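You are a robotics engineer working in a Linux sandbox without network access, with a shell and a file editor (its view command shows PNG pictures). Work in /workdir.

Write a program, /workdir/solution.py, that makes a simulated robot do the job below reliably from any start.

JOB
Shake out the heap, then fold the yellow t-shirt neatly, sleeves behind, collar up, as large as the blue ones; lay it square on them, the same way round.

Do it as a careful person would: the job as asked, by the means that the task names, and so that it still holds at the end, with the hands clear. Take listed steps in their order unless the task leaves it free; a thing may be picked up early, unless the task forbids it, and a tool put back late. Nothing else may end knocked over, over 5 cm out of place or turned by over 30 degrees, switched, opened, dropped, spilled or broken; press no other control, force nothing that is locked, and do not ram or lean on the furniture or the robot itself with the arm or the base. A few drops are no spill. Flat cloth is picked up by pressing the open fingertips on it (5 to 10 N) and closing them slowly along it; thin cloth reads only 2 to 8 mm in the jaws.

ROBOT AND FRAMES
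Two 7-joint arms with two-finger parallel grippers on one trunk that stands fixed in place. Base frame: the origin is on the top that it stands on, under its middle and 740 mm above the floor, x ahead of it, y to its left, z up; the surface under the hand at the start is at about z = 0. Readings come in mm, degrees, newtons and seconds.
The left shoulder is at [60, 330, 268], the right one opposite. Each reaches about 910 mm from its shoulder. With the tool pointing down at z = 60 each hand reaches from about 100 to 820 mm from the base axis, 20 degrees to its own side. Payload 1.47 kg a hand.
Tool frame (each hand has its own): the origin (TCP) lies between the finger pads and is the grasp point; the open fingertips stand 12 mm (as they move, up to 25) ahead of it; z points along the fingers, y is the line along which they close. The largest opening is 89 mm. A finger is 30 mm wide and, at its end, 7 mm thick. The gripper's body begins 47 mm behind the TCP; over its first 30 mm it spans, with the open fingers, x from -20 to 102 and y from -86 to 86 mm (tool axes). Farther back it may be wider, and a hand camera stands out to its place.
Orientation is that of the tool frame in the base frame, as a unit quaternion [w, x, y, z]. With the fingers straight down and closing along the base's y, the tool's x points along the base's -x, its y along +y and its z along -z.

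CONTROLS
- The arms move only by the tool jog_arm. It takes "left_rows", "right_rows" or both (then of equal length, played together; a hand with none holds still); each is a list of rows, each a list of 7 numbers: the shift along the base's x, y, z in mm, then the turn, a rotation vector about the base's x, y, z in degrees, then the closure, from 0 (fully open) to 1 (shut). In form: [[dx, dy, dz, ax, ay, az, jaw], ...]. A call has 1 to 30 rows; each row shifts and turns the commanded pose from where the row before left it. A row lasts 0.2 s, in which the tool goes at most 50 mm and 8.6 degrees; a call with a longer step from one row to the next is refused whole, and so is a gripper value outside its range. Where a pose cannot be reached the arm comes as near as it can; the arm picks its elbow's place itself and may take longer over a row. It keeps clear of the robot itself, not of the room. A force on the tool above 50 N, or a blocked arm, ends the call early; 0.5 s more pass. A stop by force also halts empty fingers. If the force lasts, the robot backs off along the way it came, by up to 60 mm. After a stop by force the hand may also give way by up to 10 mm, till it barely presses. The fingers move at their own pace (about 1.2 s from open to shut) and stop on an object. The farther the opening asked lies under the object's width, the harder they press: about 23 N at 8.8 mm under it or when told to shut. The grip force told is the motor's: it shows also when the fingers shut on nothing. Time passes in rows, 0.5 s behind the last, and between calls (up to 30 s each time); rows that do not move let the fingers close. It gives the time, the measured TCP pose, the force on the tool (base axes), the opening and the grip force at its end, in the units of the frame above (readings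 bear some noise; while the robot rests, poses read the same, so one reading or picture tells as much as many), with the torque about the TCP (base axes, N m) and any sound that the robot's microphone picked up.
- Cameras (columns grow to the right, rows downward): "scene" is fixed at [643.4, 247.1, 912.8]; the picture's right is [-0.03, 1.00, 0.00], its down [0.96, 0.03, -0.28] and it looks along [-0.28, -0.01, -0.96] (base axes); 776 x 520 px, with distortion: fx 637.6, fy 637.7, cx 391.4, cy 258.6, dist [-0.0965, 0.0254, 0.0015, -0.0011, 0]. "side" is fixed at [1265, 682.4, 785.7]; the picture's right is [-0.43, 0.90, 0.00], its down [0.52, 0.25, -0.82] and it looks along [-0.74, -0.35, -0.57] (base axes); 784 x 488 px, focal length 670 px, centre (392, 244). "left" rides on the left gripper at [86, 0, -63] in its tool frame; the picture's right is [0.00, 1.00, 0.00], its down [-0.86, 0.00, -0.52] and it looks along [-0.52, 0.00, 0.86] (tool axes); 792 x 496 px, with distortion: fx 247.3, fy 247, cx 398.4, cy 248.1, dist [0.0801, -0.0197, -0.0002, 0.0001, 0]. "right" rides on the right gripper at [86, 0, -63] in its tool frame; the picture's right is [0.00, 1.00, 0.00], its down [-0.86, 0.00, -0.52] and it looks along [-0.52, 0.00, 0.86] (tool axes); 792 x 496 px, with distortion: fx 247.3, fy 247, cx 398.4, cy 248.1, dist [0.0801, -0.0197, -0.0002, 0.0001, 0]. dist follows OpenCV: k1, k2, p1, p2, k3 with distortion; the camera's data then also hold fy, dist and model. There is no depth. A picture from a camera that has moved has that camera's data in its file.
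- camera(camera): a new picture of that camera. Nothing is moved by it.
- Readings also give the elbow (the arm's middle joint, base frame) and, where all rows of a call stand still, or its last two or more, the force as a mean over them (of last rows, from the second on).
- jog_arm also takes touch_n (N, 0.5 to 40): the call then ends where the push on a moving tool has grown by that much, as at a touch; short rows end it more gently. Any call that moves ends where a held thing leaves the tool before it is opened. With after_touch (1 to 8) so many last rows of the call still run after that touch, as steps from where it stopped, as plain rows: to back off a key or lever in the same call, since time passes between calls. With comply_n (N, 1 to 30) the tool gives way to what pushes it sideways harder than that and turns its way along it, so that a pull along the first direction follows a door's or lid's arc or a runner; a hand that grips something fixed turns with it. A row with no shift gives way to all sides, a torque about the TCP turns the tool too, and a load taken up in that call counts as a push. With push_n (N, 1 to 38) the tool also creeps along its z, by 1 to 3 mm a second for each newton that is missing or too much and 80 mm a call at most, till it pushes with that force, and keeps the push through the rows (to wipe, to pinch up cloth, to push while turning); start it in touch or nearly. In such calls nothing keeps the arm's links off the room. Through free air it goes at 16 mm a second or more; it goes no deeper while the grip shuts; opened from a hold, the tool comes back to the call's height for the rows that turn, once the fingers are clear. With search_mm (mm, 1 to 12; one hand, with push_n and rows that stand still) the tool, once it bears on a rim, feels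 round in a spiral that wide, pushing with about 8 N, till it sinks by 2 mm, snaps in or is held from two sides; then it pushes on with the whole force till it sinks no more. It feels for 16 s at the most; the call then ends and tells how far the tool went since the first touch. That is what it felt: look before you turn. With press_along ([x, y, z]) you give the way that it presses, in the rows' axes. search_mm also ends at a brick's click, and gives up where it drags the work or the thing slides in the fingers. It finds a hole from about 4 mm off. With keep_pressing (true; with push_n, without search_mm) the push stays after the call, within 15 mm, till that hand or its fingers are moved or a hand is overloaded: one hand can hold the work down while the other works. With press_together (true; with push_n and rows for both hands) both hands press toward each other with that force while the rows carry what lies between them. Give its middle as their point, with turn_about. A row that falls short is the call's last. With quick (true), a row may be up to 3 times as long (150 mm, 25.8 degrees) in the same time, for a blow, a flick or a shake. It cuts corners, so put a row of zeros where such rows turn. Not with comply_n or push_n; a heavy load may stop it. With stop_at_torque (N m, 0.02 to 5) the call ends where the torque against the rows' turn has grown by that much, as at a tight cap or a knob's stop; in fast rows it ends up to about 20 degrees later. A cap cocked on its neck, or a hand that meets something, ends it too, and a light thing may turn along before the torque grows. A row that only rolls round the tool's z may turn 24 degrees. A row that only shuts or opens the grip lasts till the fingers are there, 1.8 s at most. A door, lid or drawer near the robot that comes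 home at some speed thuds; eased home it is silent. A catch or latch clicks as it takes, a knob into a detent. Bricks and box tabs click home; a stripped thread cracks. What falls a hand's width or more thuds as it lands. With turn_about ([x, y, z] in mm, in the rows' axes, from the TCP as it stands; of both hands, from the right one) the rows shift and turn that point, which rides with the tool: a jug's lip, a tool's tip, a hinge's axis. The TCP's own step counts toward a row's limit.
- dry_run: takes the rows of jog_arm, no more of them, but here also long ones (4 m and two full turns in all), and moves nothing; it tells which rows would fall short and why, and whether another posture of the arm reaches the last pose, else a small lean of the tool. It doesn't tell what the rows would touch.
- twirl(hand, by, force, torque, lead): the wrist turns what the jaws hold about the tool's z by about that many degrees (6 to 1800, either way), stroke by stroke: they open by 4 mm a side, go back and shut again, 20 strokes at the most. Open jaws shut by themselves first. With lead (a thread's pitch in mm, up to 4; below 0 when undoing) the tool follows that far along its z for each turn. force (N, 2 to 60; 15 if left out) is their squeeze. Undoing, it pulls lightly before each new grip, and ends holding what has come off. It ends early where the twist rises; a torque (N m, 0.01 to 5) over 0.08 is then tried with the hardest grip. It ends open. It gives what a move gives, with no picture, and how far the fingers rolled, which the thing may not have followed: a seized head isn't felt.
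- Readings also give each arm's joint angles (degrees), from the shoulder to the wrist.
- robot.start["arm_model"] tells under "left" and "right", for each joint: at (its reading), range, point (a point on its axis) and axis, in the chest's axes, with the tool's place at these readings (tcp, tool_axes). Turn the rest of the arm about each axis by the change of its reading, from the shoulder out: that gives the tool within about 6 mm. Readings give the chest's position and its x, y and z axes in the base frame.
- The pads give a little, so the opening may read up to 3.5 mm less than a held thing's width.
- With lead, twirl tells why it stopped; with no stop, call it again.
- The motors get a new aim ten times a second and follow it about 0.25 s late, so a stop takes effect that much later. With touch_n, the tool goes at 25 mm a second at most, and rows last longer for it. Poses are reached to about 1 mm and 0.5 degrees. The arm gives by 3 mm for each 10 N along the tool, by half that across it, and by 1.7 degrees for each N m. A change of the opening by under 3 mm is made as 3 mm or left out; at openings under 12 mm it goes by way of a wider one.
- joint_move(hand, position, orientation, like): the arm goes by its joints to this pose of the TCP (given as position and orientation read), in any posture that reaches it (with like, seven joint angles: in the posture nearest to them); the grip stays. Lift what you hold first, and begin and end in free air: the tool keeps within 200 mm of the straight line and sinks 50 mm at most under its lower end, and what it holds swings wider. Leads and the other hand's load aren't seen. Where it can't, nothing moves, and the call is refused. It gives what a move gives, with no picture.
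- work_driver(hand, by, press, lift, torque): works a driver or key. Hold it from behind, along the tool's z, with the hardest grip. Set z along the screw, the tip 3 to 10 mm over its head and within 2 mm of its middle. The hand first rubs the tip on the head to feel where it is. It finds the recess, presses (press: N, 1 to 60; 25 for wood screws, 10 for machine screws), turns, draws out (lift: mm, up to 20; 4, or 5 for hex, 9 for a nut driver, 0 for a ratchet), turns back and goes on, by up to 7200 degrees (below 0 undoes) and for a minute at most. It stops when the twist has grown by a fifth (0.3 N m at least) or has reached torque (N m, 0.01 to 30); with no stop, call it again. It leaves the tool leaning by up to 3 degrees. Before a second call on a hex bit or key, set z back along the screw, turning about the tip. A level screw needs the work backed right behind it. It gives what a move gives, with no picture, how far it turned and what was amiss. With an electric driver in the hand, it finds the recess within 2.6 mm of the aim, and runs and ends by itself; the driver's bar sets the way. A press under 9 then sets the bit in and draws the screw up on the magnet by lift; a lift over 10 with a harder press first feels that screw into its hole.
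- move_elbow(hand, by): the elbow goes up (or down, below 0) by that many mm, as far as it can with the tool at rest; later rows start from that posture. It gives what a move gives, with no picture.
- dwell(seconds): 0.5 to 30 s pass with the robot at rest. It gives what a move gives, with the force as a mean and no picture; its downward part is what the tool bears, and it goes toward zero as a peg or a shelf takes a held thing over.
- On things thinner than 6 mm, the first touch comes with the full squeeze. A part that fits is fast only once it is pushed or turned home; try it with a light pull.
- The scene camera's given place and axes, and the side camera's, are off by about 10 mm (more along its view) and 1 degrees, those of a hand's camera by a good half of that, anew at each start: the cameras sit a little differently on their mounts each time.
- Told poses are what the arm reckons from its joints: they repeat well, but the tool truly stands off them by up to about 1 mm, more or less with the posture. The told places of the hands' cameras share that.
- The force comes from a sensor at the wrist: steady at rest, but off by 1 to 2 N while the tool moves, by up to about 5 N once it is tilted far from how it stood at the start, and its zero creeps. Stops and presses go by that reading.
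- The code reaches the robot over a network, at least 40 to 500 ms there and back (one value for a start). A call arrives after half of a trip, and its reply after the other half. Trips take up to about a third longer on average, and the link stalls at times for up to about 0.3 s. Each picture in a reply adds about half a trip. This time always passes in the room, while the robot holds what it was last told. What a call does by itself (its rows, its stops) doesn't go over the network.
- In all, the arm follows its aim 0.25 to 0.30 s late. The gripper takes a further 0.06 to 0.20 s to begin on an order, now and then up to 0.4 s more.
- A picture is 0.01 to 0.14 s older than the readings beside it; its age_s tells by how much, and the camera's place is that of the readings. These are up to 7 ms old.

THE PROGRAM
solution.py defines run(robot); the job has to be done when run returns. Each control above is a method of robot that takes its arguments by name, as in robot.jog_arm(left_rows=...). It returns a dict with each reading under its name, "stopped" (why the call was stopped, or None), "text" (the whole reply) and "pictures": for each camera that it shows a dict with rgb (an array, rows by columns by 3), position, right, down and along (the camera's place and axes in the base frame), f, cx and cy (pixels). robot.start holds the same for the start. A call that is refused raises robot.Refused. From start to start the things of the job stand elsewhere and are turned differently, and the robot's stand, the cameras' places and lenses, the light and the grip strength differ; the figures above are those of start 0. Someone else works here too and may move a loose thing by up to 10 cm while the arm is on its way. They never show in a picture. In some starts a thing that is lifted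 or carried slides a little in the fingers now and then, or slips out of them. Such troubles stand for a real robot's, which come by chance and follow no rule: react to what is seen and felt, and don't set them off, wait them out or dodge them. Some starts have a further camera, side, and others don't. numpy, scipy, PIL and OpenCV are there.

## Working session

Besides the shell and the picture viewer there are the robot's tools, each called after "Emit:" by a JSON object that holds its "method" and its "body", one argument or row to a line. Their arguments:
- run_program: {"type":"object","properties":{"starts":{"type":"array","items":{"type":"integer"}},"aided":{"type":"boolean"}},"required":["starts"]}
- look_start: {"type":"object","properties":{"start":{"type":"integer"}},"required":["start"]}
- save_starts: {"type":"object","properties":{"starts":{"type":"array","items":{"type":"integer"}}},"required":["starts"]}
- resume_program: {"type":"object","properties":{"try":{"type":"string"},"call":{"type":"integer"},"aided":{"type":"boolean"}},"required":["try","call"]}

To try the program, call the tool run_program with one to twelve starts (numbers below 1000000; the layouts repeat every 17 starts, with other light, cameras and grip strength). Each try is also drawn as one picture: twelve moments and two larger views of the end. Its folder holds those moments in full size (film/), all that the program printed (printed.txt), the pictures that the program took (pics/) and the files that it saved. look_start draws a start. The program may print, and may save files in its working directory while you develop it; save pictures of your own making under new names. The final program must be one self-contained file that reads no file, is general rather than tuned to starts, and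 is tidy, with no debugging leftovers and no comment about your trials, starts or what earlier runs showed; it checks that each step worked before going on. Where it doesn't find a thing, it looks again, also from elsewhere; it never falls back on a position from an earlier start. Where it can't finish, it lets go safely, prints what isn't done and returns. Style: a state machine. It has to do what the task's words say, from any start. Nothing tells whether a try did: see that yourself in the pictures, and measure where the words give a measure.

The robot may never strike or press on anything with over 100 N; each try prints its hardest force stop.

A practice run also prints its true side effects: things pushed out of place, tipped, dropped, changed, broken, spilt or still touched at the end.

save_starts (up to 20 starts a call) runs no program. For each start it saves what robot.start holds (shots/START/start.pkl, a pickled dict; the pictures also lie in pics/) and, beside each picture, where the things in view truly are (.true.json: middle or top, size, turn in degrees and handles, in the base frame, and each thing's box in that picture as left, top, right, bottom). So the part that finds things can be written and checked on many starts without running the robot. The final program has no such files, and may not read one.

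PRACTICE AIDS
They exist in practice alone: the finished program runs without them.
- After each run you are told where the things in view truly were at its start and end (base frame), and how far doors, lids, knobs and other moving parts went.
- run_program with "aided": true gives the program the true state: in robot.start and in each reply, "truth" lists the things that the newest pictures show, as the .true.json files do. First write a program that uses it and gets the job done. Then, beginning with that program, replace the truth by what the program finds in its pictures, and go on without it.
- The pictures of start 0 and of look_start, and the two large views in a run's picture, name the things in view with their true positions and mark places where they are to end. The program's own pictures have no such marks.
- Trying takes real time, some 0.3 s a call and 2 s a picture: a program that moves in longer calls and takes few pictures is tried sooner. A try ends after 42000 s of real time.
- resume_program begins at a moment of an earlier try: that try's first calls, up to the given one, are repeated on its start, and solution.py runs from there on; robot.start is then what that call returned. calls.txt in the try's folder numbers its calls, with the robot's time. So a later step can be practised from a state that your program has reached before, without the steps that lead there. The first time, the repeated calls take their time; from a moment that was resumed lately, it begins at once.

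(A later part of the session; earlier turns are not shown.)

View /tmp/m.jpg

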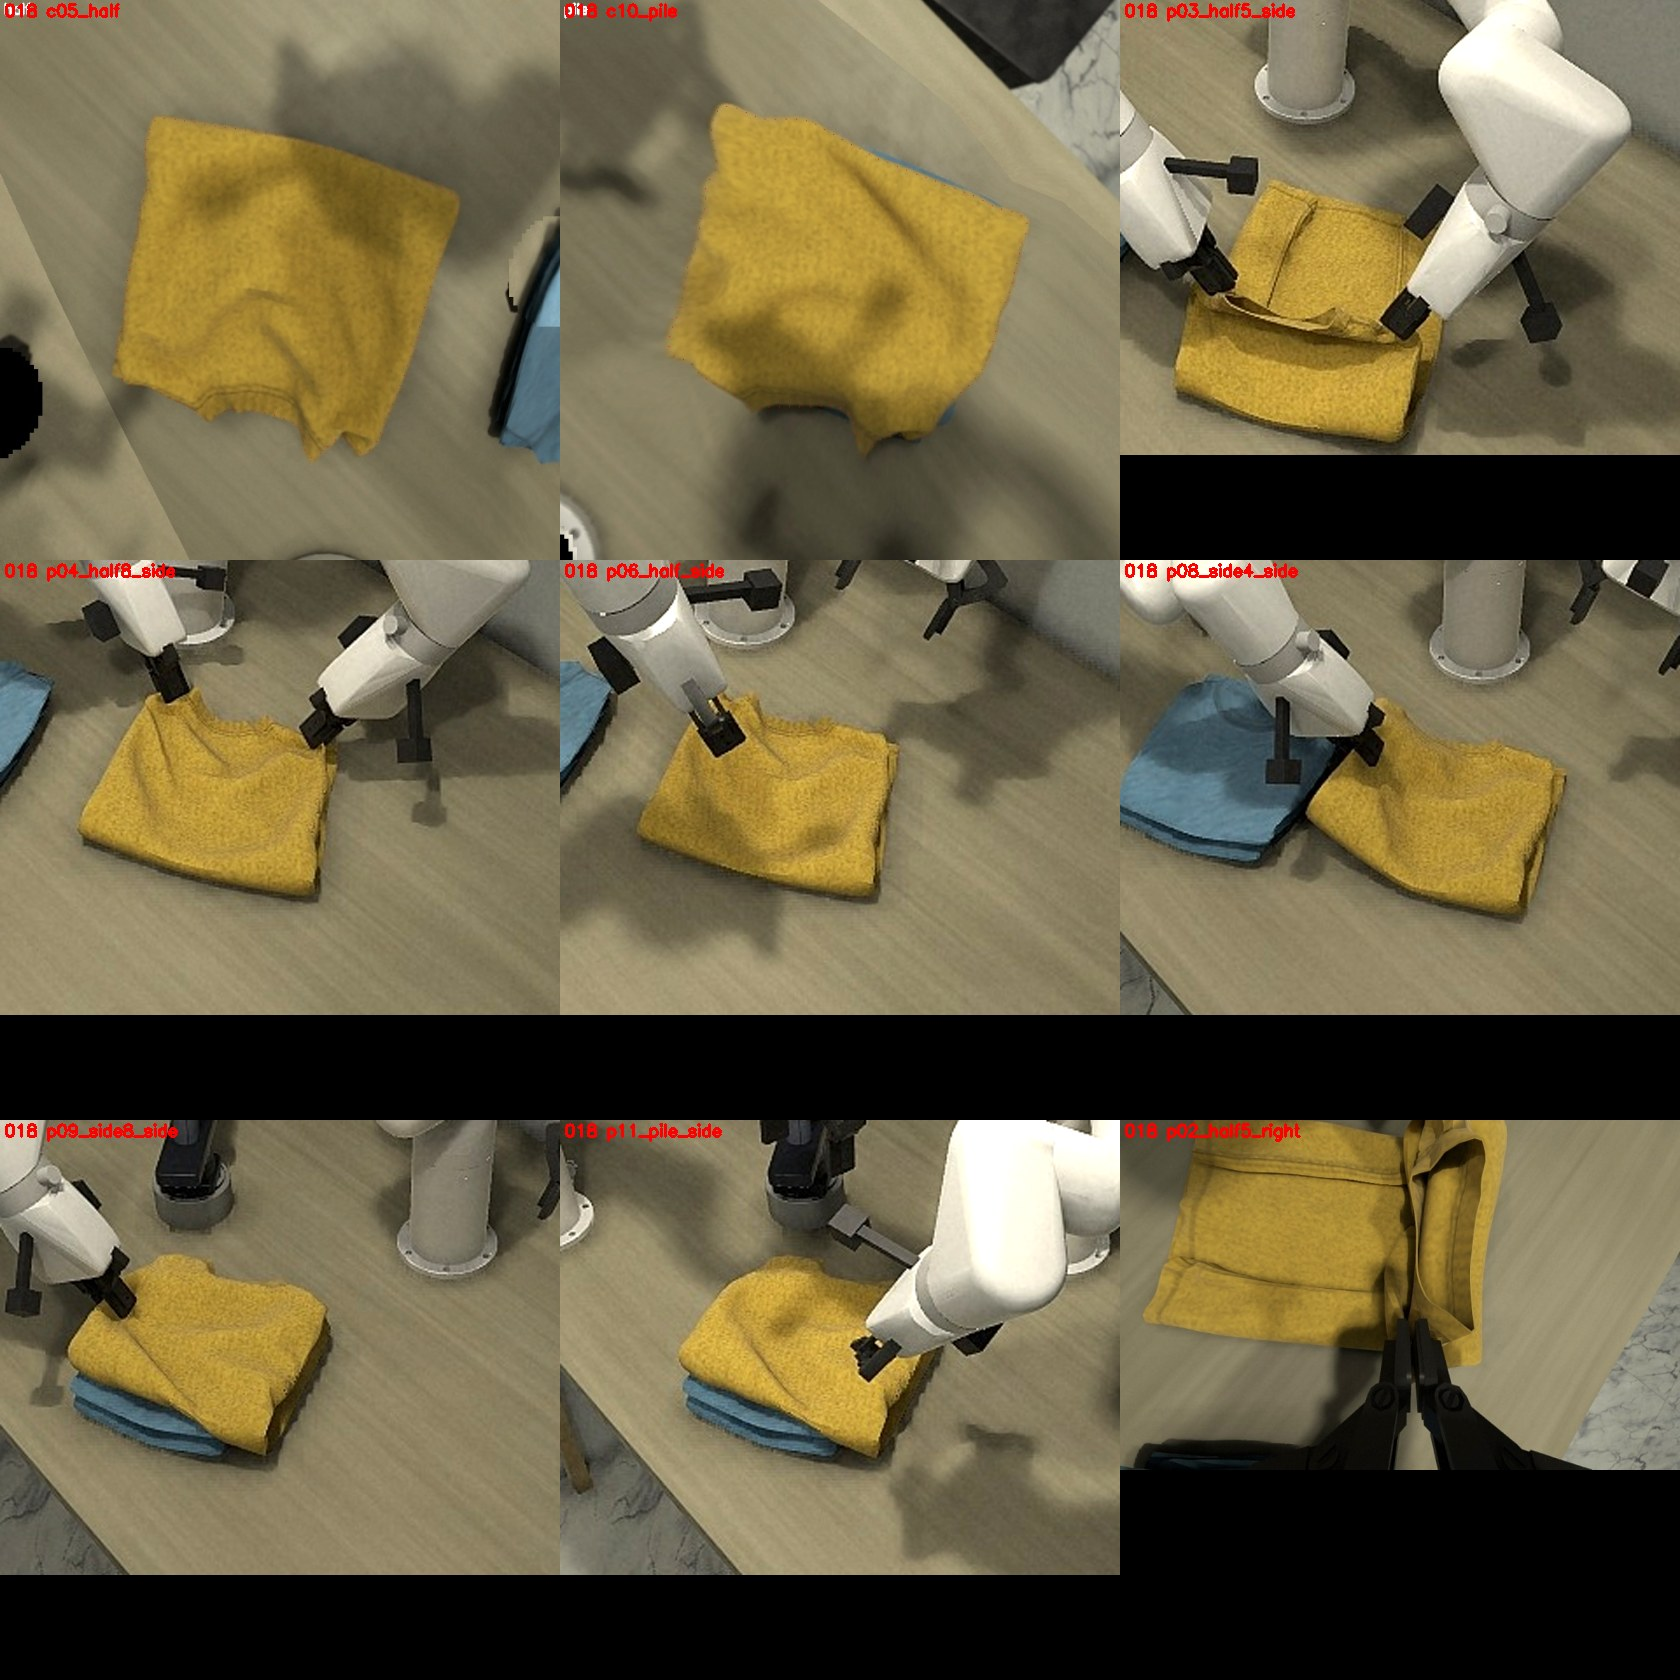

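```bash
cd /workdir; cat dev/net.py dev/gen.py dev/acts.py; cat dev/sheet.py; ls -la data; for i in 0 1 2 3 9 14; do echo == $i; grep -E "SEE|HOLD" runs/007_start$i/printed.txt | cut -c1-170; done
```

```text
"""contour net: data and training"""
import sys; sys.path.insert(0,'/workdir/dev')
import gen,draw,pickle,time,os
from lib import *
CL={}
def cl(mi):
    if mi not in CL: CL[mi]=gen.Cloth(*gen.MESHES[mi])
    return CL[mi]
INSET=24.
def observe(c,x,rng,noise=1.):
    """outline as a chart would give it, and the maps for the labels"""
    x=np.array(x[:,:3],'f4'); m=(x[:,:2].min(0)+x[:,:2].max(0))/2; d=x[:,:2]-m
    for _ in range(2): x[:,:2]+=noise*rng.normal(size=2)*2.2*np.sin(d@rng.normal(size=2)/110+rng.uniform(0,6.3))[:,None]
    if rng.random()<.3*noise: x[:,:2]+=rng.normal(size=2)*5*np.tanh((d@heading(rng.uniform(0,360))[:2]-rng.normal()*130)/8)[:,None]/2
    x[:,2]*=1+noise*rng.uniform(-.2,.5)
    eye=np.r_[m+rng.normal(size=2)*130*noise,rng.uniform(330,700)]; step=3.; size=int(((x[:,:2].max(0)-x[:,:2].min(0)).max()+120)/step); o=m-size*step/2
    z,a,b,cnt=draw.geometry(c,x,o,step,size,eye,4.); mask=cv2.GaussianBlur((z>0).astype('f4'),(0,0),rng.uniform(.6,1.3))+noise*.1*draw.blobs(rng,size,size//4)>rng.uniform(.35,.6)
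    return Outline(Grid(np.r_[o,0],step),largest_patch(mask)),cnt
def labels(o,cnt):
    b=cv2.GaussianBlur(cnt,(0,0),7/o.grid.step); p=o.rim+INSET*o.inward; s=np.stack([o.grid.at(np.ascontiguousarray(b[...,k]),p) for k in range(4)],1)
    m=s/np.maximum(s[:,3:],1e-3); cover=np.clip((o.inside(p)-2)/8,0,1)
    q=np.array([[np.exp(-np.maximum(m[:,2]-2*(m[:,0]*u*sg+m[:,1]*v)+u*u+v*v-150,0)/(2*w*w))*cover for sg in(1,-1)] for (u,v),w in list(draw.TARGETS.values())[:3]])
    return np.c_[q.max(1).T,np.clip(np.abs(m[:,0])/262,0,1),np.clip(m[:,1]/473,0,1),np.clip((s[:,3]-2)/4,0,1)].astype('f4'),q
def sample(d,rng):
    x=d['x'].astype('f4')*[rng.choice([-1,1]),1,1]; x[:,:2]=x[:,:2]@(spin(np.array([0,0,rng.uniform(0,6.3)]))[:2,:2]*rng.uniform(.96,1.04)+rng.normal(size=(2,2))*.012)
    o,cnt=observe(cl(d['mi']),x,rng); return o.features().astype('f2'),labels(o,cnt)[0].astype('f2')
class Net:
    def __init__(s,F,W=40,dil=(1,3,9,20,2,6),out=6,seed=0):
        r=np.random.default_rng(seed); s.dil=dil; n=lambda *sh,k=1.:(r.normal(size=sh)*k/np.sqrt(sh[0])).astype('f4')
        s.P=[n(F+1,W)]
        for d in dil: s.P+=[n(6,W),n(W+1,W,k=.6)]
        s.P+=[n(W+1,out,k=.2)]; s.P[-1][-1,:3]=-3; s.m=[0*p for p in s.P]; s.v=[0*p for p in s.P]; s.t=0
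    def forward(s,X,lens,keep=False):
        P=s.P; st=np.r_[0,np.cumsum(lens)[:-1]]; s0=np.repeat(st,lens); L=np.repeat(lens,lens); i=np.arange(len(X))-s0
        h=np.maximum(X@P[0][:-1]+P[0][-1],0); mem=[h]
        for k,d in enumerate(s.dil):
            D,Wt=P[1+2*k],P[2+2*k]; idx=[s0+(i+j*d)%L for j in(-2,-1,0,1,2)]; taps=[h if j==2 else h.take(idx[j],0) for j in range(5)]
            mean=np.add.reduceat(h,st)/lens[:,None].astype('f4'); g=np.repeat(mean*D[5],lens,0)
            for j in range(5): g+=taps[j]*D[j]
            a=np.maximum(g@Wt[:-1]+Wt[-1],0); h=h+a-0*a if False else h+a; mem.append((idx,taps,mean,g,a))
        y=h@P[-1][:-1]+P[-1][-1]
        if keep: s.mem=X,lens,st,mem,h
        return 1/(1+np.exp(-np.clip(y,-20,20)))
    def backward(s,dy,lr,wd=.02):
        X,lens,st,mem,h=s.mem; P=s.P; G=[None]*len(P); lin=lambda x,d:np.r_[x.T@d,d.sum(0)[None]]
        G[-1]=lin(h,dy); dh=dy@P[-1][:-1].T
        for k in range(len(s.dil))[::-1]:
            idx,taps,mean,g,a=mem[k+1]; D,Wt=P[1+2*k],P[2+2*k]; da=dh*(a>0); G[2+2*k]=lin(g,da); dg=da@Wt[:-1].T; sg=np.add.reduceat(dg,st)
            G[1+2*k]=np.array([np.einsum('nw,nw->w',t,dg) for t in taps]+[(sg*mean).sum(0)]); dh=dh+np.repeat(sg*D[5]/lens[:,None].astype('f4'),lens,0)
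            for j in range(5): dh+=(dg if j==2 else dg.take(idx[4-j],0))*D[j]
        G[0]=lin(X,dh*(mem[0]>0)); s.t+=1
        for p,g,m,v in zip(P,G,s.m,s.v):
            m+=.1*(g-m); v+=.01*(g*g-v); p-=lr*(m/(1-.9**s.t)/(np.sqrt(v/(1-.99**s.t))+1e-8)+wd*p)
    def __call__(s,o): f=o.features(); return s.forward(f,np.array([len(f)]))
WT=np.array([3,2,2,.5,.7,.4],'f4')
def pack(items): return np.concatenate([a for a,_ in items]).astype('f4'),np.concatenate([b for _,b in items]).astype('f4'),np.array([len(a) for a,_ in items])
def score(net,val):
    X,Y,lens=pack(val); p=net.forward(X,lens); e=np.cumsum(lens); out=[]
    for k in range(3):
        r=np.array([(Y[b-n:b,k][p[b-n:b,k].argmax()],Y[b-n:b,k].max()) for b,n in zip(e,lens)]); out.append(r[:,0].sum()/r[:,1].sum())
    return round(float((-(Y*np.log(p+1e-6)+(1-Y)*np.log(1-p+1e-6))*WT).sum(1).mean()),4),np.round(out,3).tolist()
def train(name,seconds,W=40,dil=(1,3,9,20,2,6),init=None,lr=4e-3,reuse=8):
    rng=np.random.default_rng(1); D=gen.load(); val=[sample(d,rng) for d in D[:400]]; D=D[400:]; buf=[sample(D[rng.integers(len(D))],rng) for _ in range(300)]
    net=pickle.load(open(init,'rb')) if init else Net(buf[0][0].shape[1],W,dil); t0=tl=time.time(); n=0; print('params',sum(p.size for p in net.P),len(D),flush=True)
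    while time.time()<t0+seconds:
        for _ in range(24//reuse):
            it=sample(D[rng.integers(len(D))],rng)
            if len(buf)<9000: buf.append(it)
            else: buf[rng.integers(len(buf))]=it
        X,Y,lens=pack([buf[i] for i in rng.integers(len(buf),size=24)]); p=net.forward(X,lens,True); f=(time.time()-t0)/seconds
        net.backward((p-Y)*WT/len(X),np.float32(lr*min(1,n/200+.02)*(.02+.98*(1+np.cos(np.pi*min(f,1)))/2))); n+=1
        if time.time()>tl+max(seconds/15,20) or f>.999:
            tl=time.time(); D=gen.load()[400:]; net.mem=None; print(n,len(D),score(net,val),flush=True); pickle.dump(net,open(f'/workdir/data/{name}.net','wb'))
    net.mem=None; pickle.dump(net,open(f'/workdir/data/{name}.net','wb')); print('end',n,score(net,val))
"""states of the local cloth under a noisy oracle policy"""
from acts import *
import pickle,os
MESHES=[(18.5+.25*(i%10),i) for i in range(20)]
def make(mi,rng):
    U=rng.uniform
    return Cloth(*MESHES[mi],ell=U(11,16.5),mu=U(.3,.7),mug=U(.3,.6),th=U(2.6,3.3),soft=U(.05,.2),icm=U(.4,.6),damp=U(.3,1.2))
class Seen:
    def __init__(s,c):
        s.o,z,a,sums=mask_of(c); s.mask=z>0; s.area=s.mask.sum()*16.; s.q=heat(sums,4.); j,i=np.nonzero(s.mask); s.pts=np.c_[s.o[0]+4*i,s.o[1]+4*j,0*i]
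        s.rim=s.pts[(ndi.distance_transform_edt(s.mask)<1.5)[j,i]]; s.best={}
        for k,nm in enumerate(TARGETS):
            for sg in(0,1): j,i=np.unravel_index(s.q[k,sg].argmax(),s.mask.shape); s.best[nm+str(sg)]=float(s.q[k,sg,j,i]),np.r_[s.o+[4*i,4*j],0]
    def inward(s,p): return un(s.pts[nrm(s.pts-p)<60].mean(0)-p+1e-6)
    def tip(s,d): p=s.rim[(s.rim@d).argmax()]; return p+22*s.inward(p)
PAIRS=[('A0','A1',1),('H0','H1',.9),('S0','S1',.6),('A0','S1',.6),('A1','S0',.6),('H0','S1',.5),('H1','S0',.5),('H0','A1',.5),('H1','A0',.5),('H0','S0',.45),('H1','S1',.45),('H0','A0',.45),('H1','A1',.45)]
def choose(s,rng,last):
    r=rng.random(); B=s.best
    if r<.72:
        opts=[(w*min(B[a][0],B[b][0])*rng.uniform(.7,1.3),(a,b)) for a,b,w in PAIRS if nrm(B[a][1]-B[b][1])>170]
        opts+=[(.24*B[a][0]*rng.uniform(.7,1.3),(a,)) for a in B if a[0]!='N']
        v,names=max(opts)
        if v>.1: return '-'.join(names),[B[a][1]+np.r_[rng.normal(size=2)*7,0] for a in names]
        if last is not None: return 'trail',[s.tip(-last)]
    m=s.pts.mean(0); d=un(s.rim[(nrm(s.rim-m)*rng.uniform(.7,1.3,len(s.rim))).argmax()]-m)
    if r>.84:
        for _ in range(5):
            p=[s.tip(d),s.tip(hd(brg(d)+rng.uniform(70,290)))]
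            if nrm(p[0]-p[1])>170: return 'tips',p
    return 'tip',[s.tip(d)]
def fold(c,rng):
    s=Seen(c); d=hd(rng.uniform(0,360)); p=[s.tip(d)] if rng.random()<.5 else [s.tip(hd(brg(d)+k)) for k in(-35,35)]
    h=Hands(c,p,[brg(s.inward(q)) for q in p]); L=rng.uniform(50,330)
    h.by(-d*L/2+UPv*L*rng.uniform(.25,.5),300); h.to((h.p-d*L/2)*[1,1,0]+20*UPv,300); h.release()
def run(seed,until):
    rng=np.random.default_rng(seed); os.makedirs('/workdir/data',exist_ok=True); f=open(f'/workdir/data/g{seed}.pkl','ab')
    while time.time()<until and not os.path.exists('/workdir/data/stop'):
        mi=int(rng.integers(len(MESHES))); c=make(mi,rng); heap(c,rng); last=None; act=dict(kind='heap'); flats=0
        for k in range(9):
            c.set(c.x[:,:3]-np.r_[c.x[:,:2].mean(0),0]); s=Seen(c)
            if not np.isfinite(c.x).all() or s.area<15000: break
            pickle.dump(dict(mi=mi,k=k,x=c.x[:,:3].astype('f2'),area=s.area,cross=c.cross,best={a:b[0] for a,b in s.best.items()},par=(c.ell,c.mu,c.mug,c.th),**act),f); f.flush()
            if s.area>150000:
                flats+=1
                if rng.random()<.3: fold(c,rng); act=dict(kind='fold'); last=None; continue
                if flats>1 or rng.random()<.5: break
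            if act['kind']=='fold' and rng.random()<.4: fold(c,rng); continue
            kind,p=choose(s,rng,last); shake=[None,'jerk','swing'][rng.integers(3)]; slip=rng.random()<.06
            def spy(h,a):
                if slip: c.drop(int(rng.integers(len(p))))
            sign=int(rng.choice([-1,1])); h=pick(c,p,[brg(s.inward(q))+rng.normal()*15 for q in p],rng,sign,shake,spy=spy,speed=rng.uniform(280,480))
            last=getattr(h,'ahead',None); act=dict(kind=kind,shake=shake,slip=slip,uv=h.uv,span=getattr(h,'span',0),hang=getattr(h,'hang',0),sign=sign,ahead=last,q=[s.best[a][0] for a in kind.split('-') if a in s.best])
def load(pattern='g*'):
    import glob; out=[]
    for n in sorted(glob.glob(f'/workdir/data/{pattern}.pkl')):
        with open(n,'rb') as f:
            while True:
                try: out.append(pickle.load(f))
                except Exception: break
    return out
if __name__=='__main__': run(int(sys.argv[1]),time.time()+float(sys.argv[2]))
"""picks on the local cloth without arms"""
from draw import *
import time
UPv=np.array([0,0,1.]); un=lambda v:v/max(nrm(v),1e-9)
hd=lambda a:np.array([np.cos(np.radians(a)),np.sin(np.radians(a)),0]); brg=lambda v:np.degrees(np.arctan2(v[1],v[0]))
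def down(closing): y=hd(closing); return np.stack([np.cross(y,-UPv),y,-UPv],1)
def tension(c,name):
    """pull of the cloth on a hand, in cloth weights"""
    m=np.zeros(c.n,bool); m[c.pins[name][0]]=1; a,b=c.ei.T; e=np.flatnonzero(m[a]!=m[b]); d=(c.x[b[e],:3]-c.x[a[e],:3])*np.where(m[a[e]],1,-1)[:,None]
    return (d*np.maximum(1-c.rest[e]/nrm(d),0)[:,None]).sum(0)/c.dt**2/9810/c.n
class Hands:
    DT=.048
    def __init__(s,c,points,closings,opening=42.,depth=60):
        s.c=c; s.p=np.array([[p[0],p[1],6.] for p in points]); s.a=np.array(closings,float); s.sq=0.
        for k in range(len(s.p)):
            z=c.layers(s.p[k])[0]; s.p[k,2]=max(z[0]*.45 if len(z) else 0,3)
        s.got=[c.grab(k,s.p[k],down(s.a[k]),opening,depth) for k in range(len(s.p))]
        s.uv=[c.uv[c.pins[k][0]] if k in c.pins else np.zeros((0,2)) for k in range(len(s.p))]
        s.f=[s.p.copy(),s.p.copy()]; s.to(s.p,T=.3,sq=1.)
    def tick(s):
        s.f[0]+=(s.p-s.f[0])*.38; s.f[1]+=(s.f[0]-s.f[1])*.38
        s.c.advance(s.DT,{k:(s.f[1][k],down(s.a[k]),s.sq) for k in range(len(s.p))})
    def to(s,p,speed=300,T=None,a=None,sq=None):
        p=np.array(p,float)+0*s.p; n=max(int(round((T or nrm(p-s.p).max()/speed)/s.DT)),1); p0,a0,q0=s.p.copy(),s.a.copy(),s.sq
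        for i in range(1,n+1):
            t=i/n; s.p=p0+t*(p-p0)
            if a is not None: s.a=a0+t*(a-a0)
            if sq is not None: s.sq=q0+t*(sq-q0)
            s.tick()
        return s
    def by(s,d,speed=300,**k): return s.to(s.p+d,speed,**k)
    def rest(s,T): return s.to(s.p,T=T)
    def stretch(s,most=560,limit=.55):
        u=un(s.p[0]-s.p[1])
        while nrm(s.p[0]-s.p[1])<most and len(s.c.pins)==2 and tension(s.c,1)@u-tension(s.c,0)@u<2*limit: s.by(np.array([u,-u])*5,T=s.DT)
        s.p=s.f[1]+np.array([-u,u])*5
    def release(s,settle=1.,sq=.4):
        s.rest(.3); s.to(s.p,T=.15,sq=sq)
        for k in range(len(s.p)): s.c.drop(k)
        s.c.settle(settle)
def pick(c,points,closings,rng,sign=1,shake='jerk',top=None,spy=None,speed=350,ahead=None):
    h=Hands(c,points,closings); two=len(points)==2
    if not c.pins: return h
    ahead=np.cross(UPv,un((h.p[0]-h.p[1])*[1,1,0]))*sign if two else hd(closings[0]+180+rng.uniform(-70,70)) if ahead is None else ahead
    top=top or (rng.uniform(470,540) if two else rng.uniform(500,620)); d=hd(rng.uniform(0,360))*rng.uniform(0,300)
    mid=h.p.mean(0); narrow=(mid-h.p)*.12
    h.by(25*UPv,130).by(.1*d+top*.25*UPv+narrow,300); a=h.a.copy()
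    if two: a=a+((brg(ahead)-a+90)%180-90)*rng.uniform(.3,1)
    h.to((h.p+.9*d)*[1,1,0]+top*UPv,420,a=a)
    if two: h.rest(.3); h.stretch()
    h.span=nrm(h.p[0]-h.p[-1]); h.rest(.2)
    for _ in range(2 if shake else 0):
        if shake=='jerk': h.by(-140*UPv,700).by(140*UPv,700)
        elif shake=='swing': h.by(110*ahead,550).by(-110*ahead,550)
    h.rest(.5); h.hang=top-c.x[:,2].min()
    if spy: spy(h,ahead)
    L=min(h.hang+20,top) ; h.to(h.p*[1,1,0]+L*UPv,speed); h.to((h.p+ahead*(L+rng.uniform(0,70)))*[1,1,0]+12*UPv,speed); h.release(); h.ahead=ahead
    return h
def heap(c,rng):
    c.flat(angle=rng.uniform(0,360),face=rng.choice([-1,1])); i=rng.integers(c.n); h=Hands(c,[c.x[i]],[0]); h.by(520*UPv,700).rest(.3)
    for z in np.linspace(450,70,5): h.to(np.r_[c.x[:,:2].mean(0)+rng.normal(size=2)*35,z],400,a=h.a+rng.normal()*30)
    h.release()
def magic(c,names):
    """bring marks out of any state into two hands"""
    R=down(0); p=np.array([c.at(k) for k in names]); h=Hands.__new__(Hands); h.c=c; h.p=p; h.a=np.zeros(len(p)); h.sq=0; h.f=[p.copy(),p.copy()]
    for k,nm in enumerate(names): c.pins[k]=[np.array([c.marks[nm]]),np.zeros((1,3)),np.zeros((1,3)),0]
    c.weights(); return h
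def mask_of(c,step=4.,half=400):
    o=(c.x[:,:2].min(0)+c.x[:,:2].max(0))/2-half; z,a,b,cnt=geometry(c,c.x,o,step,int(2*half/step)); return o,z,a,cnt
def area(c): return (mask_of(c)[1]>0).sum()*16.
import sys,glob,cv2,numpy as np
def sheet(files,cols=6,size=300,out='/tmp/m.jpg'):
    ims=[cv2.resize(cv2.imread(f),(size,size),interpolation=cv2.INTER_AREA) for f in files]
    while len(ims)%cols: ims.append(ims[0]*0)
    cv2.imwrite(out,np.vstack([np.hstack(ims[i:i+cols]) for i in range(0,len(ims),cols)]))
if __name__=='__main__':
    sheet([f for p in sys.argv[3:] for f in sorted(glob.glob(p))],int(sys.argv[1]),int(sys.argv[2]))
total 30372
drwxr-xr-x  3 agent agent     4096 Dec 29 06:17 .
drwxr-xr-x 10 agent agent     4096 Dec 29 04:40 ..
-rw-r--r--  1 agent agent 20767903 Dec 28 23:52 g1.pkl
-rw-r--r--  1 agent agent  9964784 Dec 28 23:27 g2.pkl
drwxr-xr-x  2 agent agent     4096 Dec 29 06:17 src_007
-rw-r--r--  1 agent agent   175519 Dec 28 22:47 t0.net
-rw-r--r--  1 agent agent   175519 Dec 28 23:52 t1.net
== 0
  SEE 1 area 33600 open 0 flat 0 face 0 [] contrast 0.000 None TRUE open 0.18 top 129.0 cross 8
  HOLD one {'l': [573.0, 329.0]} spot [251. 523.] 312 top 548 strain [0.0] 2s
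  SEE 2 area 53044 open 0 flat 0 face 0 [] contrast 0.000 None TRUE open 0.32 top 55.0 cross -6
  HOLD HS {'l': [268.0, 519.0], 'r': [496.0, 213.0]} spot [274. 418.] 336 top 410 strain [0.6, 0.3] 2s
  SEE 3 area 98172 open 0 flat 0 face 0 [] contrast 0.000 None TRUE open 0.57 top 38.0 cross 37
  HOLD HH {'l': [571.0, 469.0], 'r': [496.0, 255.0]} spot [232. 375.] 348 top 475 strain [0.8, 0.7] 4s
  SEE 4 area 101356 open 0 flat 0 face 0 [] contrast 0.000 None TRUE open 0.59 top 45.0 cross -75
  HOLD AA {'l': [576.0, 388.0], 'r': [470.0, 197.0]} spot [317. 419.] 324 top 438 strain [2.2, 0.0] 3s
  SEE 5 area 86104 open 0 flat 0 face 0 [] contrast 0.000 None TRUE open 0.5 top 53.0 cross 44
  HOLD HS {'l': [354.0, 504.0], 'r': [629.0, 292.0]} spot [317. 419.] 336 top 410 strain [1.0, 0.9] 3s
== 1
  SEE 1 area 37080 open 0 flat 0 face 0 [] contrast 0.000 None TRUE open 0.18 top 129.0 cross 8
  HOLD one {'l': [559.0, 362.0]} spot [243. 523.] 312 top 548 strain [7.6] 3s
  SEE 2 area 69904 open 0 flat 0 face 0 [] contrast 0.000 None TRUE open 0.37 top 56.0 cross 3
  HOLD AS {'l': [267.0, 437.0], 'r': [519.0, 265.0]} spot [266. 418.] 336 top 429 strain [5.1, 0.0] 2s
  SEE 3 area 73276 open 0 flat 0 face 0 [] contrast 0.000 None TRUE open 0.37 top 60.0 cross 41
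  HOLD one {'l': [396.0, 642.0]} spot [306. 546.] 312 top 548 strain [2.7] 3s
  SEE 4 area 71128 open 0 flat 0 face 0 [] contrast 0.000 None TRUE open 0.38 top 53.0 cross 25
  HOLD HS {'l': [318.0, 529.0], 'r': [604.0, 221.0]} spot [308. 418.] 336 top 410 strain [0.6, 0.0] 3s
  SEE 5 area 133132 open 0 flat 0 face 0 [64.3  0.   5.9  1.4 20.5] contrast 0.000 ([640.0, 312.0], 157) TRUE open 0.71 top 29.0 cross 89
  HOLD HH {'l': [673.0, 473.0], 'r': [560.0, 184.0]} spot [246. 354.] 348 top 475 strain [1.2, 0.0] 4s
  SEE 7 area 153056 open 1 flat 1 face 1 [15.7  4.4  6.9  7.5  9.4] contrast 0.064 ([236.0, 349.0], 344) TRUE open 0.82 top 45.0 cross -125
  HOLD AA {'l': [617.0, 337.0], 'r': [574.0, 135.0]} spot [329. 440.] 324 top 438 strain [0.3, 0.0] 2s
  SEE 12 area 92140 open 0 flat 0 face 0 [] contrast 0.000 None TRUE open 0.48 top 44.0 cross 44
  HOLD HH {'l': [415.0, 498.0], 'r': [266.0, 370.0]} spot [224. 374.] 348 top 475 strain [3.9, 0.5] 2s
  SEE 13 area 97192 open 0 flat 0 face 0 [] contrast 0.000 None TRUE open 0.51 top 53.0 cross 37
  HOLD HS {'l': [257.0, 462.0], 'r': [643.0, 239.0]} spot [350. 462.] 324 top 410 strain [8.0, 0.6] 2s
  SEE 14 area 92744 open 0 flat 0 face 0 [] contrast 0.000 None TRUE open 0.48 top 52.0 cross 109
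  HOLD HH {'l': [237.0, 280.0], 'r': [496.0, 271.0]} spot [246. 354.] 348 top 475 strain [5.8, 0.0] 2s
  SEE 15 area 71992 open 0 flat 0 face 0 [] contrast 0.000 None TRUE open 0.38 top 50.0 cross 9
  HOLD HS {'l': [609.0, 537.0], 'r': [278.0, 504.0]} spot [266. 418.] 348 top 410 strain [2.8, 0.6] 2s
  SEE 16 area 158060 open 1 flat 1 face 1 [12.2  3.7  3.1  7.4  6.6] contrast 0.049 ([341.0, 143.0], 61) TRUE open 0.85 top 49.0 cross 112
  HOLD HH {'l': [248.0, 246.0], 'r': [472.0, 121.0]} spot [203. 353.] 348 top 414 strain [6.2, 0.1] 4s
== 2
  SEE 1 area 32840 open 0 flat 0 face 0 [] contrast 0.000 None TRUE open 0.18 top 131.0 cross 8
  HOLD one {'r': [352.0, -159.0]} spot [ 640. -122.] 180 top 548 strain [0.0] 2s
  SEE 2 area 57192 open 0 flat 0 face 0 [] contrast 0.000 None TRUE open 0.32 top 54.0 cross -25
  HOLD one {'r': [239.0, -115.0]} spot [ 640. -122.] 180 top 548 strain [0.0] 1s
  SEE 3 area 73616 open 0 flat 0 face 0 [] contrast 0.000 None TRUE open 0.41 top 42.0 cross 6
  HOLD HS {'l': [226.0, -54.0], 'r': [610.0, -127.0]} spot [531.  25.] 228 top 410 strain [2.6, 0.0] 3s
  SEE 4 area 132876 open 0 flat 0 face 0 [64.1 -1.6  0.4 36.3 20.6] contrast 0.000 ([685.0, -85.0], 178) TRUE open 0.73 top 48.0 cross -0
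  HOLD AA {'l': [290.0, 71.0], 'r': [284.0, -213.0]} spot [531.  67.] 228 top 438 strain [2.4, 0.2] 4s
  SEE 5 area 145588 open 0 flat 0 face 0 [20.8  4.   9.1 13.1 13.6] contrast 0.000 ([185.0, -155.0], 36) TRUE open 0.78 top 36.0 cross -85
  HOLD SS {'l': [350.0, 198.0], 'r': [565.0, -112.0]} spot [467.  87.] 240 top 410 strain [4.8, 0.3] 3s
  SEE 6 area 132248 open 0 flat 0 face 0 [63.5  0.5  9.6  1.7 21. ] contrast 0.000 ([341.0, -236.0], 64) TRUE open 0.71 top 38.0 cross -94
  HOLD HH {'l': [216.0, -146.0], 'r': [492.0, -287.0]} spot [575. -17.] 216 top 414 strain [1.8, 0.0] 5s
  SEE 7 area 118096 open 0 flat 0 face 0 [] contrast 0.000 None TRUE open 0.64 top 55.0 cross -54
  HOLD SS {'l': [262.0, 38.0], 'r': [554.0, -250.0]} spot [531.  25.] 228 top 410 strain [3.1, 0.0] 3s
  SEE 8 area 128424 open 0 flat 0 face 0 [65.1  0.2 10.6  1.6 23.1] contrast 0.000 ([363.0, -271.0], 53) TRUE open 0.69 top 39.0 cross -91
  HOLD HH {'l': [260.0, -159.0], 'r': [501.0, -342.0]} spot [574.  26.] 216 top 475 strain [9.0, 0.0] 4s
  SEE 9 area 127364 open 0 flat 0 face 0 [65.4  0.9 11.3  4.7 23.7] contrast 0.000 ([367.0, -279.0], 53) TRUE open 0.69 top 39.0 cross -86
  HOLD HH {'l': [275.0, -162.0], 'r': [501.0, -350.0]} spot [575. -17.] 216 top 414 strain [3.3, 0.0] 4s
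  SEE 11 area 148324 open 1 flat 1 face 1 [14.5  0.5  9.2  8.1 12. ] contrast 0.020 ([580.0, -7.0], 218) TRUE open 0.8 top 28.0 cross 127
  SEE 11 area 126484 open 0 flat 0 face 0 [26.3 -0.6 22.9  8.7 24.2] contrast 0.000 ([587.0, -26.0], 211) TRUE open 0.68 top 53.0 cross 90
  HOLD HH {'l': [503.0, 53.0], 'r': [625.0, -136.0]} spot [574.  26.] 216 top 475 strain [7.8, 0.0] 3s
  SEE 13 area 153336 open 1 flat 1 face 1 [12.9  1.9  8.8  5.7  9.3] contrast 0.027 ([583.0, 35.0], 219) TRUE open 0.82 top 46.0 cross 124
  SEE 18 area 105504 open 0 flat 0 face 0 [] contrast 0.000 None TRUE open 0.56 top 41.0 cross 32
  HOLD one {'r': [203.0, -96.0]} spot [ 640. -122.] 180 top 548 strain [0.0] 1s
== 3
  SEE 1 area 34272 open 0 flat 0 face 0 [] contrast 0.000 None TRUE open 0.18 top 129.0 cross 8
  HOLD one {'r': [269.0, -135.0]} spot [616. -21.] 192 top 548 strain [0.0] 2s
  SEE 2 area 55356 open 0 flat 0 face 0 [] contrast 0.000 None TRUE open 0.32 top 57.0 cross -36
  HOLD one {'r': [208.0, -6.0]} spot [616. -21.] 192 top 548 strain [0.0] 1s
  SEE 3 area 60936 open 0 flat 0 face 0 [] contrast 0.000 None TRUE open 0.36 top 41.0 cross 33
  HOLD HH {'l': [574.0, -27.0], 'r': [267.0, -31.0]} spot [554.  44.] 216 top 475 strain [4.1, 0.0] 3s
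  SEE 4 area 53876 open 0 flat 0 face 0 [] contrast 0.000 None TRUE open 0.33 top 63.0 cross 17
  HOLD one {'r': [496.0, -201.0]} spot [616. -21.] 192 top 548 strain [0.1] 3s
  SEE 5 area 63184 open 0 flat 0 face 0 [] contrast 0.000 None TRUE open 0.37 top 49.0 cross 14
  HOLD one {'r': [420.0, -118.0]} spot [616. -21.] 192 top 548 strain [0.0] 2s
  SEE 6 area 58696 open 0 flat 0 face 0 [] contrast 0.000 None TRUE open 0.33 top 68.0 cross -22
  HOLD SS {'l': [583.0, -3.0], 'r': [207.0, -74.0]} spot [470. 130.] 240 top 410 strain [6.7, 2.4] 4s
  SEE 7 area 110528 open 0 flat 0 face 0 [] contrast 0.000 None TRUE open 0.62 top 42.0 cross 54
  HOLD HH {'l': [152.0, 46.0], 'r': [318.0, -165.0]} spot [554.  44.] 216 top 475 strain [7.9, 0.0] 3s
  SEE 8 area 109668 open 0 flat 0 face 0 [] contrast 0.000 None TRUE open 0.61 top 41.0 cross 53
  HOLD HH {'l': [164.0, 38.0], 'r': [319.0, -174.0]} spot [513. 130.] 228 top 475 strain [7.4, 0.9] 5s
  SEE 9 area 33620 open 0 flat 0 face 0 [] contrast 0.000 None TRUE open 0.19 top 95.0 cross -2
  HOLD one {'r': [156.0, -189.0]} spot [ 550. -168.] 144 top 548 strain [0.5] 1s
  SEE 10 area 63376 open 0 flat 0 face 0 [] contrast 0.000 None TRUE open 0.36 top 48.0 cross 8
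  HOLD one {'r': [534.0, -149.0]} spot [616. -21.] 192 top 548 strain [0.0] 1s
  SEE 11 area 68144 open 0 flat 0 face 0 [] contrast 0.000 None TRUE open 0.39 top 48.0 cross 1
  HOLD SS {'l': [611.0, -15.0], 'r': [271.0, -212.0]} spot [470. 130.] 240 top 410 strain [7.2, 2.1] 3s
  SEE 12 area 105228 open 0 flat 0 face 0 [] contrast 0.000 None TRUE open 0.59 top 34.0 cross 47
  HOLD HH {'l': [168.0, 66.0], 'r': [398.0, -129.0]} spot [554.  44.] 216 top 475 strain [7.9, 0.0] 3s
  SEE 14 area 143608 open 0 flat 1 face 1 [19.2  0.6  9.6 11.3 14.7] contrast 0.000 ([572.0, 57.0], 218) TRUE open 0.82 top 38.0 cross -119
  HOLD one {'r': [244.0, -222.0]} spot [ 550. -168.] 144 top 548 strain [0.2] 3s
== 9
  SEE 1 area 33896 open 0 flat 0 face 0 [] contrast 0.000 None TRUE open 0.17 top 129.0 cross 8
  HOLD one {'r': [377.0, -341.0]} spot [ 625. -237.] 156 top 548 strain [0.0] 2s
  SEE 2 area 53372 open 0 flat 0 face 0 [] contrast 0.000 None TRUE open 0.31 top 64.0 cross -21
  HOLD HS {'l': [264.0, -85.0], 'r': [607.0, -251.0]} spot [ 628. -110.] 204 top 410 strain [8.7, 0.0] 3s
  SEE 3 area 98840 open 0 flat 0 face 0 [] contrast 0.000 None TRUE open 0.55 top 37.0 cross -9
  HOLD HH {'l': [583.0, 85.0], 'r': [366.0, -101.0]} spot [629. -25.] 216 top 414 strain [9.1, 0.0] 4s
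  SEE 4 area 105592 open 0 flat 0 face 0 [] contrast 0.000 None TRUE open 0.58 top 71.0 cross 3
  HOLD HH {'l': [510.0, 77.0], 'r': [658.0, -156.0]} spot [587.  18.] 216 top 475 strain [8.8, 0.0] 4s
  SEE 5 area 115252 open 0 flat 0 face 0 [] contrast 0.000 None TRUE open 0.64 top 59.0 cross 9
  HOLD HH {'l': [500.0, 129.0], 'r': [664.0, -79.0]} spot [628. -68.] 204 top 475 strain [4.5, 0.0] 4s
  SEE 6 area 115608 open 0 flat 0 face 0 [] contrast 0.000 None TRUE open 0.65 top 60.0 cross 1
  HOLD HH {'l': [589.0, 49.0], 'r': [683.0, -198.0]} spot [628. -68.] 204 top 475 strain [7.7, 0.0] 4s
  SEE 7 area 117484 open 0 flat 0 face 0 [] contrast 0.000 None TRUE open 0.65 top 56.0 cross 6
  HOLD one {'r': [700.0, -190.0]} spot [ 625. -237.] 156 top 548 strain [0.0] 2s
  SEE 8 area 82112 open 0 flat 0 face 0 [] contrast 0.000 None TRUE open 0.47 top 62.0 cross -3
  HOLD HS {'l': [203.0, -69.0], 'r': [617.0, -237.0]} spot [607. -46.] 216 top 410 strain [6.9, 0.0] 4s
  SEE 9 area 60912 open 0 flat 0 face 0 [] contrast 0.000 None TRUE open 0.35 top 44.0 cross 6
  HOLD HH {'l': [471.0, -171.0], 'r': [745.0, -229.0]} spot [628. -68.] 204 top 475 strain [9.7, 0.0] 2s
  SEE 10 area 28164 open 0 flat 0 face 0 [] contrast 0.000 None TRUE open 0.14 top 127.0 cross 3
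  HOLD one {'r': [226.0, -454.0]} spot [482.  84.] 252 top 548 strain [0.0] 1s
  SEE 11 area 49636 open 0 flat 0 face 0 [] contrast 0.000 None TRUE open 0.28 top 76.0 cross 0
  HOLD one {'r': [454.0, -238.0]} spot [ 625. -237.] 156 top 548 strain [0.0] 1s
  SEE 12 area 69616 open 0 flat 0 face 0 [] contrast 0.000 None TRUE open 0.4 top 47.0 cross 2
  HOLD HS {'l': [202.0, -50.0], 'r': [616.0, -223.0]} spot [ 628. -110.] 204 top 410 strain [9.5, 0.0] 2s
  SEE 13 area 86104 open 0 flat 0 face 0 [] contrast 0.000 None TRUE open 0.49 top 56.0 cross 1
  HOLD HH {'l': [418.0, -268.0], 'r': [697.0, -315.0]} spot [291.  66.] 312 top 414 strain [0.5, 0.0] 2s
  SEE 14 area 114804 open 0 flat 0 face 0 [] contrast 0.000 None TRUE open 0.64 top 51.0 cross 11
  HOLD HH {'l': [388.0, 166.0], 'r': [184.0, -18.0]} spot [587.  18.] 216 top 475 strain [2.3, 0.2] 2s
== 14
  SEE 1 area 30804 open 0 flat 0 face 0 [] contrast 0.000 None TRUE open 0.18 top 131.0 cross 8
  HOLD one {'l': [245.0, 102.0]} spot [ 631. -211.] 156 top 548 strain [0.0] 1s
  SEE 2 area 55640 open 0 flat 0 face 0 [] contrast 0.000 None TRUE open 0.32 top 71.0 cross -15
  HOLD one {'l': [342.0, -67.0]} spot [ 631. -211.] 156 top 548 strain [0.0] 1s
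  SEE 3 area 67336 open 0 flat 0 face 0 [] contrast 0.000 None TRUE open 0.39 top 58.0 cross 55
  HOLD HS {'l': [241.0, -33.0], 'r': [629.0, -205.0]} spot [ 270. -317.] 48 top 410 strain [0.0, 0.2] 2s
  SEE 4 area 91496 open 0 flat 0 face 0 [] contrast 0.000 None TRUE open 0.52 top 63.0 cross 45
  HOLD AS {'l': [74.0, -164.0], 'r': [389.0, -114.0]} spot [ 185. -274.] 60 top 429 strain [2.4, 2.4] 3s
  SEE 5 area 127964 open 0 flat 0 face 0 [48.8  1.7 15.6  2.2 23.4] contrast 0.000 ([383.0, 48.0], 245) TRUE open 0.73 top 56.0 cross 96
  HOLD HH {'l': [238.0, 86.0], 'r': [508.0, -46.0]} spot [ 185. -274.] 48 top 475 strain [2.1, 2.7] 5s
  SEE 6 area 54468 open 0 flat 0 face 0 [] contrast 0.000 None TRUE open 0.34 top 45.0 cross 33
  HOLD one {'l': [333.0, -362.0]} spot [ 631. -168.] 168 top 548 strain [0.0] 2s
  SEE 7 area 72464 open 0 flat 0 face 0 [] contrast 0.000 None TRUE open 0.42 top 44.0 cross -6
  HOLD HS {'l': [169.0, -124.0], 'r': [638.0, -171.0]} spot [ 270. -317.] 36 top 410 strain [0.0, 0.2] 2s
  SEE 8 area 109348 open 0 flat 0 face 0 [] contrast 0.000 None TRUE open 0.62 top 55.0 cross 33
  HOLD AA {'l': [260.0, -107.0], 'r': [508.0, -174.0]} spot [ 185. -274.] 48 top 438 strain [1.3, 3.3] 4s
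  SEE 9 area 103472 open 0 flat 0 face 0 [] contrast 0.000 None TRUE open 0.6 top 55.0 cross 32
  HOLD SS {'l': [158.0, -143.0], 'r': [565.0, -274.0]} spot [ 249. -296.] 60 top 410 strain [1.1, 0.4] 3s
  SEE 10 area 119752 open 0 flat 0 face 0 [] contrast 0.000 None TRUE open 0.68 top 67.0 cross 66
  HOLD HH {'l': [310.0, 33.0], 'r': [567.0, -114.0]} spot [ 164. -296.] 36 top 475 strain [0.6, 0.5] 3s
  SEE 11 area 67552 open 0 flat 0 face 0 [] contrast 0.000 None TRUE open 0.4 top 65.0 cross -32
  HOLD SS {'l': [612.0, -109.0], 'r': [273.0, -410.0]} spot [ 249. -296.] 60 top 410 strain [0.4, 2.9] 2s
  SEE 12 area 115384 open 0 flat 0 face 0 [] contrast 0.000 None TRUE open 0.65 top 69.0 cross 27
  HOLD AA {'l': [121.0, -84.0], 'r': [384.0, -29.0]} spot [ 185. -274.] 48 top 438 strain [0.9, 5.8] 2s
  SEE 13 area 112444 open 0 flat 0 face 0 [] contrast 0.000 None TRUE open 0.64 top 69.0 cross 28
  HOLD AA {'l': [119.0, -97.0], 'r': [377.0, -41.0]} spot [ 185. -274.] 48 top 438 strain [2.4, 0.7] 2s
  SEE 14 area 63948 open 0 flat 0 face 0 [] contrast 0.000 None TRUE open 0.38 top 40.0 cross -46
  HOLD one {'l': [296.0, 196.0]} spot [ 631. -168.] 168 top 548 strain [0.1] 1s
```

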